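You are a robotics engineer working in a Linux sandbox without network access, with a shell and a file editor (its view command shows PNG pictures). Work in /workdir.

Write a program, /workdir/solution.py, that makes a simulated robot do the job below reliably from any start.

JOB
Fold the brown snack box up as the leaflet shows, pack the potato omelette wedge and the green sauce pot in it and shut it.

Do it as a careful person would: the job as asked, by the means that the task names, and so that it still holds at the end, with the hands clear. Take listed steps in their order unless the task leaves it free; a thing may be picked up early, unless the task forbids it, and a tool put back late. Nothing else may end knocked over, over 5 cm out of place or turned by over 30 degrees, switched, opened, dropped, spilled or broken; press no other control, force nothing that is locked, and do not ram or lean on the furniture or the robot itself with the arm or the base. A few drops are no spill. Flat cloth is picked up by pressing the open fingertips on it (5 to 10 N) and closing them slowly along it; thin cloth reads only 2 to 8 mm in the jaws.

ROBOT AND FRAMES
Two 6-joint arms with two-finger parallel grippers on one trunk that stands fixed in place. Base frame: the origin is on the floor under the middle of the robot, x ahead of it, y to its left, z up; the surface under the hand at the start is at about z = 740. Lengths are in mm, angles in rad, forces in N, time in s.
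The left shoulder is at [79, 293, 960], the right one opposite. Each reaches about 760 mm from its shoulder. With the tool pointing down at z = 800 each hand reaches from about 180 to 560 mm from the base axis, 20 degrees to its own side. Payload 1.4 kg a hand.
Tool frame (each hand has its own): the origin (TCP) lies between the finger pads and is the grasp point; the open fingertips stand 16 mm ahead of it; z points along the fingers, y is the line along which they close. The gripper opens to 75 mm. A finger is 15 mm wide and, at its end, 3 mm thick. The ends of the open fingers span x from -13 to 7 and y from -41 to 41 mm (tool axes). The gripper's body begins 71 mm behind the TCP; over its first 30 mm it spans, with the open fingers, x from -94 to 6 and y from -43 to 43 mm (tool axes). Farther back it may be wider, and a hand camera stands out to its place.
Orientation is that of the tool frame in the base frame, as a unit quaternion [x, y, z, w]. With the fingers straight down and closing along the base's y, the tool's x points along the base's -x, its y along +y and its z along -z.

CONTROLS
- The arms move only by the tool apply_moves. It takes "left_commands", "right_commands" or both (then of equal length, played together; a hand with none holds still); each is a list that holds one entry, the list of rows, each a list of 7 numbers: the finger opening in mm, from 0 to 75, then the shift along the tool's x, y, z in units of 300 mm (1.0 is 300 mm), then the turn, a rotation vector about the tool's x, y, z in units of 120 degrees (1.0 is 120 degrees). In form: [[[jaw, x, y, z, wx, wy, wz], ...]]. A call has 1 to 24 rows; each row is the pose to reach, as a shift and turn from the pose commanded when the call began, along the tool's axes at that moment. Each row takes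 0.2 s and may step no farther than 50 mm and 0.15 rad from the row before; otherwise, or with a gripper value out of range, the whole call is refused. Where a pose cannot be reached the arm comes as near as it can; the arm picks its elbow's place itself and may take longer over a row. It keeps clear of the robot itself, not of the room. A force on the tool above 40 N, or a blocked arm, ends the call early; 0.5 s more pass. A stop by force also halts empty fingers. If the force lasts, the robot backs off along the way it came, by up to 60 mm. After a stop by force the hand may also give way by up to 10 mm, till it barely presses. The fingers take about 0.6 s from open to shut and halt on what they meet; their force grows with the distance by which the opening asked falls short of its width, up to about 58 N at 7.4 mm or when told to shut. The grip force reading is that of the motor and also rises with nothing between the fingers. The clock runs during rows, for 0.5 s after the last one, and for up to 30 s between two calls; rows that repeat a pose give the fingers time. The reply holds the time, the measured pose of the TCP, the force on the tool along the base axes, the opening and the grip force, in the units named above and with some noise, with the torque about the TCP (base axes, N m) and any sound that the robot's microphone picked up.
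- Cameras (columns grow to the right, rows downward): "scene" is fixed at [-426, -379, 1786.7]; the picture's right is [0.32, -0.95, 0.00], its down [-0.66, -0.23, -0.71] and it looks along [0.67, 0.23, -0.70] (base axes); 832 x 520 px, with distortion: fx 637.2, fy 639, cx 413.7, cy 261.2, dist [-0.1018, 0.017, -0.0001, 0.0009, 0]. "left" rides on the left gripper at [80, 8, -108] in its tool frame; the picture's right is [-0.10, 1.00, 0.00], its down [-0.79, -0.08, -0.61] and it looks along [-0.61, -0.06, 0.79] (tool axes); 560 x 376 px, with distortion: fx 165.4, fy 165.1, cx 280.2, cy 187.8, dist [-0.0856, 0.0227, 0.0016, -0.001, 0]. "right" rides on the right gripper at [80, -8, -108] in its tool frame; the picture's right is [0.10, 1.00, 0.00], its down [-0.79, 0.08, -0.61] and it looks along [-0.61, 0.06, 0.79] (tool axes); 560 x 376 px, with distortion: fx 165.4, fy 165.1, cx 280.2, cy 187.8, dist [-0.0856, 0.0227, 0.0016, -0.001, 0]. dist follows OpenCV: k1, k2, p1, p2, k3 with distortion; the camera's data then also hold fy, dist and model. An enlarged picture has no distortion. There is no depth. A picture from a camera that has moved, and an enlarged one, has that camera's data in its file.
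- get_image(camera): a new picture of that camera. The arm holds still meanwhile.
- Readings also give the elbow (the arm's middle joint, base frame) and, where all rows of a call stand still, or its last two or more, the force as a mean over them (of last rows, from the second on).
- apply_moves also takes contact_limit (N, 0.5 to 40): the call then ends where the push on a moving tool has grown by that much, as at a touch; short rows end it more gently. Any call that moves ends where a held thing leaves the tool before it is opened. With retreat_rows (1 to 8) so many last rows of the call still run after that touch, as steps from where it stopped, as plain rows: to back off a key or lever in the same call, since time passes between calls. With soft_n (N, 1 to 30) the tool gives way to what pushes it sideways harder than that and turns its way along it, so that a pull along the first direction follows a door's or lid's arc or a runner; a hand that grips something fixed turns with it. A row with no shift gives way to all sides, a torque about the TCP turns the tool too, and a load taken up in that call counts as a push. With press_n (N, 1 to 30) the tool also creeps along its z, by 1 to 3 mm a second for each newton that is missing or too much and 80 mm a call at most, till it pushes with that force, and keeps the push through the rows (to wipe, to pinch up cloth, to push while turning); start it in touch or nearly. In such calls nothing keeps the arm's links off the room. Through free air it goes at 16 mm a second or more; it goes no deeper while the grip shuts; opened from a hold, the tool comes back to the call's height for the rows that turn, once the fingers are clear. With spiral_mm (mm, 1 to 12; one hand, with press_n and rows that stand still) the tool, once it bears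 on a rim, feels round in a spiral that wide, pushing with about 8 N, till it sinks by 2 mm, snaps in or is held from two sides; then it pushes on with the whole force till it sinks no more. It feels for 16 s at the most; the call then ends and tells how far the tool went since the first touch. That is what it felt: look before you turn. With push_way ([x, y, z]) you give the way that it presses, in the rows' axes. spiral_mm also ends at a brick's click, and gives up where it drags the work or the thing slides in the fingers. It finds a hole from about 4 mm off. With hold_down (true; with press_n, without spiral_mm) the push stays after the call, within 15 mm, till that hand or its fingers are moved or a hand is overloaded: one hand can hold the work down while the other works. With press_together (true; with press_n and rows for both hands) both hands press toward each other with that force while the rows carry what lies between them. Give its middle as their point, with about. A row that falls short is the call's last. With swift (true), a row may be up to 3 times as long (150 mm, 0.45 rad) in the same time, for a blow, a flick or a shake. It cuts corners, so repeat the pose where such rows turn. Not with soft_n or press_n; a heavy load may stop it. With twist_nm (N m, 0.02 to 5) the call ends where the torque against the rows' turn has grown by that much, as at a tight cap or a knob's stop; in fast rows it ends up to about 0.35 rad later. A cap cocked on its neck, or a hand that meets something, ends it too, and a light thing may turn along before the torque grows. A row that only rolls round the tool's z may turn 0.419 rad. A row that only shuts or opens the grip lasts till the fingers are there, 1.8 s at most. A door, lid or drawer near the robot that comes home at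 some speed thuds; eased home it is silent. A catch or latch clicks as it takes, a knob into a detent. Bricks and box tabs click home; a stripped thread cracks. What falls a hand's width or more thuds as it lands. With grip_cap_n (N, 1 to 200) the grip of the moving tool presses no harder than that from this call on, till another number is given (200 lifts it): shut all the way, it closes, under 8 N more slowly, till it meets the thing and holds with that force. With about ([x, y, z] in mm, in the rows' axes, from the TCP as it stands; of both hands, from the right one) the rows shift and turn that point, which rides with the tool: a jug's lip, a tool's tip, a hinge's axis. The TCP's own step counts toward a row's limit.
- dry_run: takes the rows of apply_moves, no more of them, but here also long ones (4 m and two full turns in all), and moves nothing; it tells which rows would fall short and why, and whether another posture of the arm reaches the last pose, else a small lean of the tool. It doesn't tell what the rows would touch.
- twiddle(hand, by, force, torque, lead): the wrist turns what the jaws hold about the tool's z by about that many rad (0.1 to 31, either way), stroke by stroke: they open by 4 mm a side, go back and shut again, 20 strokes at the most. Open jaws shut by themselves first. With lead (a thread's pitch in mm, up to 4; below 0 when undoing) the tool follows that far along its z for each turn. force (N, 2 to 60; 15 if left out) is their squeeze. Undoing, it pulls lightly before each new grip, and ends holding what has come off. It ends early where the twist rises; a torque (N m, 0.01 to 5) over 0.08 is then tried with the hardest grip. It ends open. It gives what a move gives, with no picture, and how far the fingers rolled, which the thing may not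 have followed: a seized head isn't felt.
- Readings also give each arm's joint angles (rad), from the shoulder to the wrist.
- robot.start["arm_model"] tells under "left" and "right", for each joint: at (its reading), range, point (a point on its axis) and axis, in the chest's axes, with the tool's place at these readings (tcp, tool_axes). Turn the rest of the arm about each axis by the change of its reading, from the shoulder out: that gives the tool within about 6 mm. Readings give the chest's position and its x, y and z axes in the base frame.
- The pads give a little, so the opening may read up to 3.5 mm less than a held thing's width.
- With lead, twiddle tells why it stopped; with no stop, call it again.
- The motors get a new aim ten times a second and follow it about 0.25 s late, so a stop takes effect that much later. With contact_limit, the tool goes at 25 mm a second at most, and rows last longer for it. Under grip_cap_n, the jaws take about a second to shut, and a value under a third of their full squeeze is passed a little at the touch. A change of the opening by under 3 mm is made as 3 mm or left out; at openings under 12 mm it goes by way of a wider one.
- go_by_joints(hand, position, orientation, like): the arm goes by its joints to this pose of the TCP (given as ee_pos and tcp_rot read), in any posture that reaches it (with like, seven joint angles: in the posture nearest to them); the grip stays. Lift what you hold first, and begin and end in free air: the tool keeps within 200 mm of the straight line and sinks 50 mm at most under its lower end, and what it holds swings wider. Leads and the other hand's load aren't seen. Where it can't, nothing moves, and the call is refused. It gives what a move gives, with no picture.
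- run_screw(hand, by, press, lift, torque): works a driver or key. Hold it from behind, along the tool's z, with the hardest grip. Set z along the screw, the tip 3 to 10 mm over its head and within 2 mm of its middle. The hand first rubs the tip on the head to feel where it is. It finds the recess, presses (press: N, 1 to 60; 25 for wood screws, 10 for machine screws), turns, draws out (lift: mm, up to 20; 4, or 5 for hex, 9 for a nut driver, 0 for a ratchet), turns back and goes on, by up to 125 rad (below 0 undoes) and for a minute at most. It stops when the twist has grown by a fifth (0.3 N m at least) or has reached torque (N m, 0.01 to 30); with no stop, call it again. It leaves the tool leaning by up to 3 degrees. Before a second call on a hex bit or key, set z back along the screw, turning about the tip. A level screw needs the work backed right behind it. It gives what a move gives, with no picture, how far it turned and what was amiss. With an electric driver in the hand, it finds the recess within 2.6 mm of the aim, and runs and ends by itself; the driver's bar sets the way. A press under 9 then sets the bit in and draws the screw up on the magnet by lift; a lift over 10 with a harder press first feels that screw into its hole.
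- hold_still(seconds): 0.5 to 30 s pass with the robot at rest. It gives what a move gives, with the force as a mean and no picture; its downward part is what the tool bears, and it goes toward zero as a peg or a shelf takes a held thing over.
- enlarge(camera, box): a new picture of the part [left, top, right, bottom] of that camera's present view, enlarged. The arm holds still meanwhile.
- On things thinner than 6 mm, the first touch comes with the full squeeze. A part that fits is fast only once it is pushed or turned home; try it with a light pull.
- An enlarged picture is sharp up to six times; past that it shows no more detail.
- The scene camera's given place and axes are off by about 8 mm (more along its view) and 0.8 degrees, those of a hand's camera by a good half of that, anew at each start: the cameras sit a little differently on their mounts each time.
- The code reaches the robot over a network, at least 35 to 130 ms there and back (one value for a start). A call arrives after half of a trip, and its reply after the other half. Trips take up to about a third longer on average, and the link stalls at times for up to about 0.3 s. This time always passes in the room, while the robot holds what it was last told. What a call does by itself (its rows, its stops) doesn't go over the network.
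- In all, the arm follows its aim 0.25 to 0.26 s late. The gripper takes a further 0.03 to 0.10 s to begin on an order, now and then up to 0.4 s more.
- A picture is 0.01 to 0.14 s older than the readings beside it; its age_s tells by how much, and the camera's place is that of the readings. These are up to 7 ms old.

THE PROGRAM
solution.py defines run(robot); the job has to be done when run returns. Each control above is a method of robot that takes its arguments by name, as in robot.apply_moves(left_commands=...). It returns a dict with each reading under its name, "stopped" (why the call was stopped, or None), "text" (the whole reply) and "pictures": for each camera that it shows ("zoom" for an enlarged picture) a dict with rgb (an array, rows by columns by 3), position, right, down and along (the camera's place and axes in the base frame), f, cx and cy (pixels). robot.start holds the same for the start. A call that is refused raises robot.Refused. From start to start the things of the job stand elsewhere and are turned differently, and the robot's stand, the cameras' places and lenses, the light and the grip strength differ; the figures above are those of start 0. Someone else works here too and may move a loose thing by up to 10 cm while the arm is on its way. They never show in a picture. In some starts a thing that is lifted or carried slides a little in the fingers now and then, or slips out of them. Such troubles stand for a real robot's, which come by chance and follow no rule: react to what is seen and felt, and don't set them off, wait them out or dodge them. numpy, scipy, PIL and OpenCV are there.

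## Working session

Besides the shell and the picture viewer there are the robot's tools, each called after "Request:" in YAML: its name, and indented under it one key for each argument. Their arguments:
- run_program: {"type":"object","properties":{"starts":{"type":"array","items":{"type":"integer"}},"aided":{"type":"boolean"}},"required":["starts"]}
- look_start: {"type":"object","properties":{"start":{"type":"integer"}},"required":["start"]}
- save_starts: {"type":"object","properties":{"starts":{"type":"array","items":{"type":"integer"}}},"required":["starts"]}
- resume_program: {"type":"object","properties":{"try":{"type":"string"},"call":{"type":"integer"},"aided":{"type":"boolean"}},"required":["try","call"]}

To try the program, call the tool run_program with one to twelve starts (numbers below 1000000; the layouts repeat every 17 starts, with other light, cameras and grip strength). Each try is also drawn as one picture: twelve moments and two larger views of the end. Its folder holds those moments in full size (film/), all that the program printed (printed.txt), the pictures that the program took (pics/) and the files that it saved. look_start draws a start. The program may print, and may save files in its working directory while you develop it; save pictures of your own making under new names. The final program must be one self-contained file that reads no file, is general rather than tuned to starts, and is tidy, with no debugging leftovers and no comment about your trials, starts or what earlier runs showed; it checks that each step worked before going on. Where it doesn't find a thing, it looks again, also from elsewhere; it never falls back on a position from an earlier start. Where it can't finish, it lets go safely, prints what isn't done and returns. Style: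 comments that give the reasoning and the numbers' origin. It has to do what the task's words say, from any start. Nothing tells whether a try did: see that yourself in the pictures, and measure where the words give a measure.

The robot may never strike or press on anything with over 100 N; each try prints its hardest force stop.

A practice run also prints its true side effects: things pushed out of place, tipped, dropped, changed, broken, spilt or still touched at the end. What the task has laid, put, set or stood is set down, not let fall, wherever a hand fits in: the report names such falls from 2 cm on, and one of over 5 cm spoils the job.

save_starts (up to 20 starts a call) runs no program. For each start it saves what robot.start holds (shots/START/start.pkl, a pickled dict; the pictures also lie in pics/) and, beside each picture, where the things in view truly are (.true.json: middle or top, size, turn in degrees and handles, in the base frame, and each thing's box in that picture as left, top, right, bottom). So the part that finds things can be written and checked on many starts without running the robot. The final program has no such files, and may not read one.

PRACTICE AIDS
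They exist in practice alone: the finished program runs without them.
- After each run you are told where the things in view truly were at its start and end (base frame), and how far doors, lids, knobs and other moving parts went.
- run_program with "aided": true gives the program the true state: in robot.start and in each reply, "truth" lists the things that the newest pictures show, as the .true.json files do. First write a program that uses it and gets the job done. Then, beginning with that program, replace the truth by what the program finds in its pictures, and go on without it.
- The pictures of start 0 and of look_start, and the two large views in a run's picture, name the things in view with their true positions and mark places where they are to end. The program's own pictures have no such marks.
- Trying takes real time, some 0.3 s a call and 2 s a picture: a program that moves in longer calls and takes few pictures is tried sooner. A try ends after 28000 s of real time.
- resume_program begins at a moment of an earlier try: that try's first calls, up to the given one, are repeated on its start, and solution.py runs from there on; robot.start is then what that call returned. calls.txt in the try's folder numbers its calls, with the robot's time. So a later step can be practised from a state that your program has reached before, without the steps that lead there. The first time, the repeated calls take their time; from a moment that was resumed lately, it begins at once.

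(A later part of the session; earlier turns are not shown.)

```bash
cd /workdir/dev; cat steps.py
```

```text
GRID=grid((0,12,24,36,46))
def level(leans=(0,15,28,40),rolls=24):
    """orientations with both fingertips at one height"""
    return np.array([axes(-UP,[math.cos(r),math.sin(r),0])@rv([0,rad(l),0]) for l in sorted({*leans,*(-l for l in leans)}) for r in np.arange(rolls)*2*np.pi/rolls])
LEVEL=level()
def lean(R): return np.degrees(np.arccos(np.clip(-R[...,2,2],-1,1)))
def shift(T,d):
    T=T.copy(); T[...,:3,3]+=d; return T
def low(R,jaw=0):
    """how far the lowest corner of the fingertips lies under their middle"""
    return 5.5*abs(R[...,2,0])+(jaw/2+1.5)*abs(R[...,2,1])
def outline(T,jaw):
    z=np.arange(0,62,2.); t=np.interp(z,[0,30,72],[2,7,23]); x0=-np.interp(z,[0,45,62],[5,45,65]); one=np.ones_like(z)
    X=np.concatenate([np.c_[x,s*(jaw/2+w),-z] for s in(1,-1) for x,w in((6*one,t),(x0,t*.6),(6*one,0*t),(x0,0*t))])
    return X@np.swapaxes(T[...,:3,:3],-1,-2)+T[...,None,:3,3]
def to_touch(T,jaw,name,F,d):
    """slide the hands T along d till the fingers just touch the panel's outer face or its edge; also how far up the finger that is"""
    X=app(inv(F),outline(T,jaw)); d=F[:3,:3].T@d; lo,hi=BOUNDS[name]; t=-X[...,2]/d[2]; Q=X[...,:2]+t[...,None]*d[:2]
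    t=np.where(((Q>lo-1)&(Q<hi+1)).all(-1),t,-99); far=t.max(-1)
    return shift(T,np.where(far>-99,far,0)[...,None]*(F[:3,:3]@d)),t.argmax(-1)%31*2.
def crease(n):
    """frame on a crease of the flat blank, x across the panel; and the panel's width"""
    _,p,d,poly=PANELS[n]; mid=np.mean(poly,0); p=mid+np.dot(p-mid,d)*np.array(d)
    return pose([*p,0],axes(UP,[*d,0])),((poly-p)@d).max()
class Folder(Planner):
    def way(s,v): return s.B[:3,:3]@np.asarray(v,float)
    def clear(s,h):
        if gap(s.arm[h].des,s.home(h))[0]>1: s.travel(h,s.home(h))
    def holds(s,spots):
        P=np.array([[x,y,CARD] for x,y in spots]); R=np.tile(LEVEL,(len(P),1,1)); P=np.repeat(P,len(LEVEL),0); P[:,2]+=low(R)
        T=s.B@poses(P,R); return np.stack([shift(T,UP*75),T],1)
    def press(s,h,T,force=14,jaw=60):
        s.travel(h,shift(T,UP*75),jaw); s.go({h:[shift(T,UP*8),shift(T,UP*4),T]+[(T,jaw,-UP*force*k) for k in(.3,.6,1)]})
    def release(s,h,up=75):
        a=s.arm[h]; s.go({h:[a.des,shift(a.des,UP*8),shift(a.des,unit(UP-a.des[:3,2])*up)]},hold=0)
    def drag(s,h,goal):
        T=s.holds([(0,0),(0,-30),(0,30)]); T=np.concatenate([T,(goal@inv(s.B)@T)[:,1:]],1)
        i,m=s.choose(h,T[:,:2],75,cost=lean(T[:,0])*.1-4*np.minimum(s.margin(h,T[:,1:],75,B=s.B@pose(UP*999)),0),)
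        s.press(h,T[i,1],14,75); F=unit(T[i,2,:3,3]-T[i,1,:3,3])*5-UP*14
        s.go({h:[(T[i,1],75,F),(T[i,2],75,F),(T[i,2],75,F),(T[i,2],75,-UP*10)]},step=12,turn=.05); s.release(h)
    def pinch_paths(s,n,top,tilt):
        C,L=crease(n); out=[]
        for y in(0,-25,25):
            for flip in(1,-1):
                R=rv([0,rad(tilt),0])@axes(-UP,[0,flip,0]); T=pose([L+3.5-37.5,y,.8],R)
                out.append([shift(T,UP*75),T]+[about([L-66,y,0],[0,-rad(k),0])@T for k in(top/2,top+3)])
        return s.B@C@np.array(out)
    def pinch(s,h,n,tilt=2.3):
        a=s.arm[h]; C,L=crease(n); C=s.B@C
        for top in(40,34,28,22):
            T=s.pinch_paths(n,top,tilt); i,m=s.choose(h,T,75,cost=np.repeat([0,1,1],2),touch=(n,))
            if m>-4: break
        T=T[i,1]; s.press(h,T,17,75); a.jaw=44; s.go({h:[(T,44,-UP*17)]},hold=4,grip_cap_n=7); w=a.opening
        T=shift(T,C[:3,0]*(C[:3,0]@(a.true()-T)[:3,3])); p=T[:3,3]-C[:3,0]*w/2
        s.go({h:[(about(p,-C[:3,1]*rad(k))@T,44,-UP*np.interp(k,[8,25],[17,12])) for k in(*range(1,9),10,12,*np.arange(top+3,13,-3)[::-1])]},hold=3); print(w,end=' '); show(s,h,s.B,'lifted'); ok=a.opening>48
        T=a.des; a.jaw=min(a.opening+7,75); s.go({h:[(T,None,-UP*8),(T,None,-UP*3),T,shift(T,UP*6),shift(T,UP*50)]},grip_cap_n=200,hold=0)
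        return ok,w
    def pair(s,h,T,jaw,cost,angs,touch,H,hjaw=50,what='',htouch=()):
        """a stroke for the hand h and a hold for the other that leave each other the most room"""
        o=s.other(h); best=None; m=s.margin(h,T,jaw,angs=angs,touch=touch,rival=None); score=np.minimum(m,15)+4*np.minimum(m,0)-cost
        mh=np.min([s.margin(o.name,H,hjaw,rival=None,touch=htouch)]+[s.margin(o.name,H[:,1:],hjaw,angs=[k],rival=None,touch=htouch) for k in angs[1:]],0); sh=np.minimum(mh,15)+4*np.minimum(mh,0)-lean(H[:,0])*.1
        J=np.argsort(-sh)[:250]; Y=spheres(o,H[J,-1],hjaw)[2]
        for i in np.argsort(-score)[:25]:
            c=apart(spheres(s.arm[h],T[i],jaw)[2][:,None],Y).min(0)
            v=score[i]+sh[J]+.5*np.minimum(c,25)+4*np.minimum(c,0); j=v.argmax()
            if best is None or v[j]>best[0]: best=v[j],i,J[j],(m[i],mh[J[j]],c[j])
        _,i,j,m=best; f=lambda T:f"z{(s.B[:3,:3].T@T[:3,2]).round(1).tolist()} x{(s.B[:3,:3].T@T[:3,0]).round(1).tolist()} p{app(inv(s.B),T[:3,3]).round()}"
        print(what,h,f(T[i,-1]),'hold',f(H[j,-1]),np.round(m),{k:round(v[0]) for k,v in s.margin(h,T[i:i+1],jaw,angs=angs,touch=touch,rival=None,parts=True).items() if v[0]<15})
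        return i,H[j,1]
    def flat_pose(s,n,y,R,k):
        C,L=crease(n); u=np.array([cosd(k),0,sind(k)]); bite=np.interp(k,[15,55,90],[8,10,15]); P=np.array([0,y,.8])+L*u-bite*(UP if k<80 else u)
        P=app(C,P)+0*R[...,0]; P[...,2]=np.maximum(P[...,2],2+low(R)); d=C[:3,:3]@([1,0,0] if k<115 else [sind(k),0,-cosd(k)])
        return s.B@to_touch(poses(P,R),0,n,frames({n:k})[n],d)[0],s.way(d)
    def sweep(s,h,W,force,parts=4):
        T,d=W[0][:2]; s.travel(h,shift(T,UP*75+d*12),0); s.go({h:[shift(T,d*12+UP*6),shift(T,d*12),T]},step=10,hold=0)
        for part in np.array_split(np.arange(len(W)),parts):
            s.go({h:[(W[i][0],W[i][2] if len(W[i])>2 else 0,-force(i/len(W))*W[i][1]) for i in part]},hold=0); show(s,h,s.B)
    def fold(s,h,n,y,spots,peak=159,wait=7):
        o=s.other(h).name; k0=s.ang[n]; d=crease(n)[0][:3,0]
        R=GRID; X=outline(poses(np.zeros(3),R),0); adv=lambda lo,hi:np.where((X[...,2]>lo-low(R)[:,None])&(X[...,2]<hi-low(R)[:,None]),-X@d,-99).max(1)
        over=adv(-1,16)-adv(-1,4); R=R[over<2.6]; over=over[over<2.6]
        K=[k0,k0,50,90,125,peak]; T=np.stack([s.flat_pose(n,y,R,k)[0] for k in K],1); T[:,0]=shift(T[:,0],UP*60+s.way(d*15))
        i,H=s.pair(h,T,0,lean(R)*.05+over*2,[{n:k} for k in K],(n,),s.holds(spots),what=n)
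        s.clear(h); s.press(o,H,16,50); K=[k0,*np.arange(peak,k0+3,-7)[::-1]]; W=[s.flat_pose(n,y,R[i],k) for k in K]
        s.sweep(h,W,lambda t:1+3*t,2); s.r.hold_still(seconds=wait)
        back=[T for (T,_),k in zip(W,K) if k>65][::-2]
        s.go({h:back+[shift(back[-1],s.way(d*8)+UP*70)]},hold=0); s.release(o); print(angs(s.o))
    def ear_pose(s,n,R,k):
        F=frames({'wall'+n[3]:88,n:k})[n]; sx=1 if n=='ear+' else -1; P=app(F,[sx*105,59.6+42,0])+0*R[...,0]; d=unit(-F[:3,2]*[1,1,0])
        T,up=to_touch(poses(P,R),0,n,F,d); return s.B@T,s.way(d),up
    def ear(s,h,n,peak=150):
        o=s.other(h).name; k0=s.ang[n]; K=[k0,k0,30,70,110,peak]; R=GRID; Q=[s.ear_pose(n,R,k) for k in K]; w='wall'+n[3]; sx=1 if n=='ear+' else -1
        T=np.stack([q[0] for q in Q],1); T[:,0]=shift(T[:,0],UP*60+Q[0][1]*12); up=np.array([q[2] for q in Q]).T
        G=np.array([rv([0,sx*rad(2),0])@axes(-UP,[0,f,0])@rv([0,rad(l),0]) for f in(1,-1) for l in(0,15,-15,28,-28,40,-40)])
        H=s.B@np.concatenate([poses(np.c_[0*G[:,0,0]+sx*81,0*G[:,0,0]+y,CARD+low(G)],G) for y in(-42,-25)]); H=np.stack([shift(H,UP*75),H],1)
        i,H=s.pair(h,T,0,lean(R)*.05+up.mean(1)*.1,[{n:k,w:88} for k in K],(n,),H,36,what=n,htouch=(w,)); print(up[i])
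        s.clear(h); s.travel(o,shift(H,UP*75-s.way([sx*5,0,0])),40); s.go({o:[shift(H,UP*20-s.way([sx*3,0,0])),shift(H,UP*4)]},hold=0)
        s.go({o:[(shift(H,UP*4),10),(H,3),(H,0,-UP*4),(H,0,-UP*10)]},hold=3); show(s,o,s.B,'grip'); s.ang[w]=88
        K=[k0,*np.arange(peak,k0+3,-10)[::-1]]; W=[s.ear_pose(n,R[i],k)[:2] for k in K]
        s.sweep(h,W,lambda t:1.5,3); s.r.hold_still(seconds=8)
        back=[T for (T,_),k in zip(W,K) if k>60][::-2]
        s.go({h:back+[shift(back[-1],UP*70)]},hold=0); s.clear(h); s.go({o:[H,(H,30),(H,30),shift(H,UP*80)]},hold=0); print(angs(s.o))
    def front_path(s,flip,side):
        """the rear fingertip leads the inner wall up, over and down"""
        f0,g0=s.ang['front'],s.ang['top']+s.ang['inner']; g1=max(g0+10,40); out=[]
        for f,g in [(f,np.interp(f,[f0,84],[g0,g1])) for f in np.linspace(f0,84,max(2,round((84-f0)/6)))]+[(np.interp(g,[55,90,135,170],[84,76,76,82]),g) for g in np.arange(g1+9,172,9)]:
            ang={'front':f,'top':min(g/4,20),'inner':g-min(g/4,20)}; F=frames(ang)['inner']; P=app(F,[0,129+np.interp(f+g,[20,100],[48,42]),0]); n=-F[:3,2]
            tilt=np.interp(f+g,[60,120,170],[48,40,0]); jaw=np.interp(P[2],[45,95],[0,52]) if g<=g1 else 52 if f+g<180 else app(F,[0,129,0])[1]+11-P[1]; jaw=0 if jaw<12 else jaw
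            R=rv([-rad(tilt),0,0])@axes(-UP,[flip,0,0])@rv([0,rad(side),0]); c=R[:,1]*np.sign(R[1,1])
            if f+g<50: n=unit([0,1,-(f+g)/50]); P[2]=max(P[2]-np.interp(f+g,[20,50],[10,0]),3+low(R))
            T=to_touch(pose(P+c*jaw/2,R),jaw,'inner',F,n)[0] if f+g<180 else pose(P+c*jaw/2+UP*low(R),R)
            out.append((T,n,jaw,ang))
        return out
    def front(s,h):
        o=s.other(h).name; alts=[s.front_path(flip,side) for flip in(1,-1) for side in(0,10,-10,20,-20)]; pick=np.linspace(0,len(alts[0])-1,8).round().astype(int)
        T=s.B@np.array([[A[k][0] for k in pick] for A in alts]); A=alts[0]
        ears=lambda k:{e:max(s.ang[e],k['front']) for e in('ear+','ear-')}
        i,H=s.pair(h,T,np.array([A[k][2] for k in pick]),np.tile([0,2,2,5,5],2),[{**A[k][3],**ears(A[k][3])} for k in pick],('front','top','inner','ear+','ear-'),s.holds([(x,y) for x in(0,-25,25) for y in(-25,-45)]),what='front')
        s.clear(h); s.press(o,H,18,50); W=[(s.B@T,s.way(n),jaw) for T,n,jaw,_ in alts[i]]
        T=W[0][0]; s.travel(h,shift(T,s.way([0,25,60])),0); s.go({h:[shift(T,s.way([0,25,6])),shift(T,s.way([0,25,0])),T]},step=10,hold=0); show(s,h,s.B,'under')
        for part in np.array_split(np.arange(len(W)),12):
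            s.go({h:[(W[i][0],W[i][2],-1*W[i][1]) for i in part]},hold=0); show(s,h,s.B)
        T=W[-1][0]; T=shift(T,s.way([0,59.5-app(inv(s.B),T[:3,3])[1],0]))
        s.go({h:[(T,12)]},hold=1); show(s,h,s.B,'closing')
        s.go({h:[(T,0)]},hold=6,grip_cap_n=25); show(s,h,s.B,'shut')
        s.release(o); s.clear(o); return T
    def lid_pose(s,R,b,l,u=90,x=0):
        F=frames({'back':b,'lid':l})['lid']; P,d=(app(F,[x,-124-u,0]),-F[:3,2]) if b+l>60 else (app(F,[x,-241,0])-UP*18,np.array([0,-1.,0]))
        P=P+0*R[...,0]; P[...,2]=np.maximum(P[...,2],3+low(R))
        T,up=to_touch(poses(P,R),0,'lid',F,d); return s.B@T,s.way(d),up
    def tip_holds(s,spots):
        P=np.array([[x,y,CARD] for x,y in spots]); R=np.tile(GRID,(len(P),1,1)); P=np.repeat(P,len(GRID),0); P[:,2]+=low(R)
        T=s.B@poses(P,R); return np.stack([shift(T,unit(UP)*30-T[:,:3,2]*75),T],1)
    def raise_paths(s,b,l):
        K=[(b,l),(b,l),(16,8),(30,13),(48,15),(70,12),(95,10)]; Q=[s.lid_pose(GRID,*k,u=np.interp(k[0],[48,95],[85,40])) for k in K]
        T=np.stack([q[0] for q in Q],1); T[:,0]=shift(T[:,0],s.way([0,-45,20])); up=np.array([q[2] for q in Q]).T
        return T,up.mean(1)*.2+lean(GRID)*.03,[{'back':b,'lid':l} for b,l in K]
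    def raise_lid(s,h):
        o=s.other(h).name; T,cost,K=s.raise_paths(8,3)
        T,cost,K=s.hook_paths({**s.ang,'back':91,'lid':11})
        i,H=s.pair(h,T,0,cost,K,('flap','lid'),s.front_grips(),30,what='raise',htouch=('front','top','inner','ear+','ear-'))
        s.clear(h); A=shift(H,UP*60); s.travel(o,A,34); s.go({o:[H,(H,0)]},hold=5,grip_cap_n=25); s.go({o:[(H,0,-UP*4)]})
        K=[{'back':b,'lid':l} for b,l in((0,0),(0,0),(6,3),(12,6),(18,9))]
        G=np.array([axes([0,1,0],[e,0,0])@rv([0,rad(l),0]) for e in(1,-1) for l in(0,15,-15,30,-30)]); G=poses([0,-241-30,.8],G)
        T=np.stack([s.B@frames({**k,'flap':s.ang['flap']-k['back']*.7})['flap']@G for k in K],1); T[:,0]=shift(T[:,0],UP*60)
        T=T[s.choose(h,T,30,np.tile([0,1,1,3,3],2),angs=K,touch=('flap','lid'),what='lift')[0]]
        s.travel(h,T[0],36); s.go({h:[T[1],(T[1],0)]},hold=6,grip_cap_n=15); show(s,h,s.B,'grip')
        s.go({h:list(T[2:])},step=15,hold=5); show(s,h,s.B,'up')
        s.go({h:[T[3],(T[3],30),(T[3],30),T[3]@pose([0,0,-50])]},hold=2,grip_cap_n=200); show(s,h,s.B,'free'); see(s)
        T,cost,K=s.raise_paths(max(s.ang['back'],5),s.ang['lid']); T=T[s.choose(h,T,0,cost,angs=K,touch=('lid','flap'),what='raise')[0]]
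        s.travel(h,shift(T[0],UP*70),0); s.go({h:[T[0],shift(T[1],s.way([0,-25,0])),T[1]]},step=12)
        s.go({h:list(T[2:-1])},step=12,hold=1); show(s,h,s.B)
        for t in(.5,.7,.85,1): s.go({h:[between(T[-2],T[-1],t)]},step=12,hold=2); show(s,h,s.B)
        s.go({h:[shift(T[-1],s.way([0,-50,20]))]},step=15); show(s,h,s.B,'off'); see(s)
        s.lean_back(h); s.go({o:[H,(H,30),(H,30),(H,30),A]},grip_cap_n=200); s.clear(o); show(s,h,s.B,'done')
    def front_grips(s):
        H=s.B@np.array([pose([x,59.5,30],axes(-UP,[f,0,0])@rv([0,rad(l),0])) for x in(-35,-10,15,35) for f in(1,-1) for l in(0,20,-20,33,-33,45,-45)])
        return np.stack([shift(H,UP*60),H],1)
    def hook_paths(s,ang):
        R=GRID[lean(GRID)<30]; X=outline(poses(np.zeros(3),R),0); back=-np.where(abs(X[...,2]-25)<4,X[...,1],99).min(1)
        K=[{**ang,'lid':l} for l in[ang['lid']]*3+[-15,-35,-52]]
        T=np.stack([s.B@poses(app(frames(k)['flap'],[0,-294.6,.8])-UP*25+np.outer(back,[0,1,0]),R) for k in K],1)
        T[:,0]=shift(T[:,0],s.way([0,12,45])); T[:,1]=shift(T[:,1],s.way([0,12,0]))
        return T,back*.2+lean(R)*.03,K
    def lean_back(s,h):
        T,cost,K=s.hook_paths(s.ang); T=T[s.choose(h,T,0,cost,angs=K,touch=('flap',),what='hook')[0]]
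        s.travel(h,T[0],0); s.go({h:list(T[1:3])},step=12); show(s,h,s.B)
        for W in T[3:]: s.go({h:[W]},step=12); show(s,h,s.B)
        s.r.hold_still(seconds=4); s.go({h:[T[4],T[3],shift(T[3],s.way([0,12,0])),shift(T[3],s.way([0,12,60]))]},step=15); show(s,h,s.B,'let go'); see(s)
    def pack(s,h,n,I,spots,width,grip):
        a=s.arm[h]; turns=np.arange(24)*15 if n=='pot' else[0,180,15,195,-15,165]; zc=22 if n=='pot' else 13
        R=np.array([axes(-UP,[cosd(t),sind(t),0])@rv([0,rad(l),0]) for t in turns for l in(0,15,-15,28,-28,36,-36,44,-44)])
        G=poses([0,0,zc]+R[:,:,2]*((zc-4-low(R))/-R[:,2,2])[:,None],R); T=I@G; jaw=min(width+24,75)
        m=np.minimum(s.margin(h,np.stack([shift(T,UP*110),T],1),jaw,touch=(n,)),15)-lean(R)*.05; J=np.argsort(-m)[:24]
        P=np.array([pose([x,y,CARD],rv([0,0,rad(t)])) for x,y in spots for t in range(0,360,15)])
        if n=='wedge':
            X=np.array([app(p,[[-47,0,0],[24,24.5,0],[24,-24.5,0],[28,0,0]]) for p in P]); P=P[((X[...,0]>-72)&(X[...,0]<8)&(X[...,1]>-52)&(X[...,1]<38)).all(1)]
        P=s.B@P; Q=(P[None]@G[J][:,None]).reshape(-1,4,4)
        i,mp=s.choose(h,np.stack([shift(Q,UP*100),Q],1),width+10,cost=-np.repeat(m[J]+4*np.minimum(m[J],0),len(P)),enough=8,touch=(n,),what=n); T,Q=T[J[i//len(P)]],Q[i]; print(m[J[i//len(P)]],app(inv(s.B),P[i%len(P)][:3,3]))
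        s.travel(h,shift(T,UP*70),jaw); s.go({h:[shift(T,UP*25),T]},step=12); s.go({h:[(T,width+8)]}); s.go({h:[(T,0)]},hold=10,grip_cap_n=grip); show(s,h,s.B,'grip')
        del s.things[n]; s.go({h:[shift(T,UP*15),shift(T,UP*110)]},step=15); show(s,h,s.B,'lifted'); w=a.opening
        s.travel(h,shift(Q,UP*100)); s.go({h:[shift(Q,UP*20)]},step=15); s.go({h:[Q,shift(Q,-UP)]},step=5,hold=2); show(s,h,s.B,'down')
        a.jaw=w+10; s.go({h:[(Q,w+10)]},hold=3,grip_cap_n=200); s.go({h:[shift(Q,UP*100)]},step=15); show(s,h,s.B,'left'); see(s); print({k:app(inv(s.B),v[0]) for k,v in s.things.items()})
    def flap_pose(s,R,l,f):
        F=frames({'back':91,'lid':l,'flap':f})['flap']; P=app(F,[0,-294.6+14,0]); P=P+UP*max(72-P[2],0)+0*R[...,0]
        return s.B@to_touch(poses(P,R),0,'flap',F,-F[:3,2])[0]
    def shut(s,h):
        o=s.other(h).name; b,l=s.ang['back'],s.ang['lid']; f=s.ang['flap']; L=[(b,l,100),(b,l,100),(91,l+3,95),(91,28,80),(91,46,65),(91,53,65),(91,60,65),(91,67,65),(91,74,65),(91,90,65)]; R=GRID; Q=[s.lid_pose(R,*k) for k in L]
        T=np.stack([q[0] for q in Q],1); T[:,0]=shift(T[:,0],Q[0][1]*25); up=np.array([q[2] for q in Q]).T; K=[{'back':b,'lid':l} for b,l,_ in L]
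        U=np.stack([s.B@poses([0,66,50]+0*R[:,0],R)]+[s.flap_pose(R,*k) for k in((46,f),(53,108),(60,116),(67,114),(74,110))],1); U=np.concatenate([shift(U[:,:1],s.way([0,15,0])+UP*40),U],1)
        j,m=s.choose(o,U,0,cost=(abs(lean(R)-36)*.1+10*(R[:,1,2]+1)),angs=K[:2]+K[4:9],touch=('flap','front','top','inner'),what='tuck',rival=None); U=U[j]
        s.clear(h); s.travel(o,U[0],0); s.go({o:[shift(U[1],s.way([0,15,0])),U[1]]},step=10)
        Y=spheres(s.arm[o],U[3],0)[2]; c=apart(spheres(s.arm[h],T[:,4:9],0)[2],Y).min(1)
        i,m=s.choose(h,T,0,cost=up.mean(1)*.4+lean(R)*.03-4*np.minimum(c-10,0),angs=K,touch=('lid','flap','back'),what='shut'); print(up[i],c[i]); T=T[i]; N=[-q[1]*.7 for q in Q]
        s.travel(h,shift(T[0],UP*50),0); s.go({h:[T[0],T[1]]},step=12)
        for k in(2,3,4): s.go({h:[(T[k],0,N[k])]},step=10); show(s,h,s.B,str(L[k]))
        s.go({o:[shift(U[1],s.way([0,18,0])),shift(U[2],s.way([0,18,0])),U[2]]},step=10); show(s,o,s.B,'tuck')
        for k in(5,6,7,8): s.go({h:[(T[k],0,N[k])],o:[U[k-2]]},step=5); show(s,h,s.B,str(L[k])); show(s,o,s.B)
        s.go({o:[U[-1]@pose([0,0,-60])]},step=15); show(s,o,s.B,'out'); s.clear(o)
        s.go({h:[(T[-1],0,N[-1])]},step=6); show(s,h,s.B,'down')
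        return T[-1]
```

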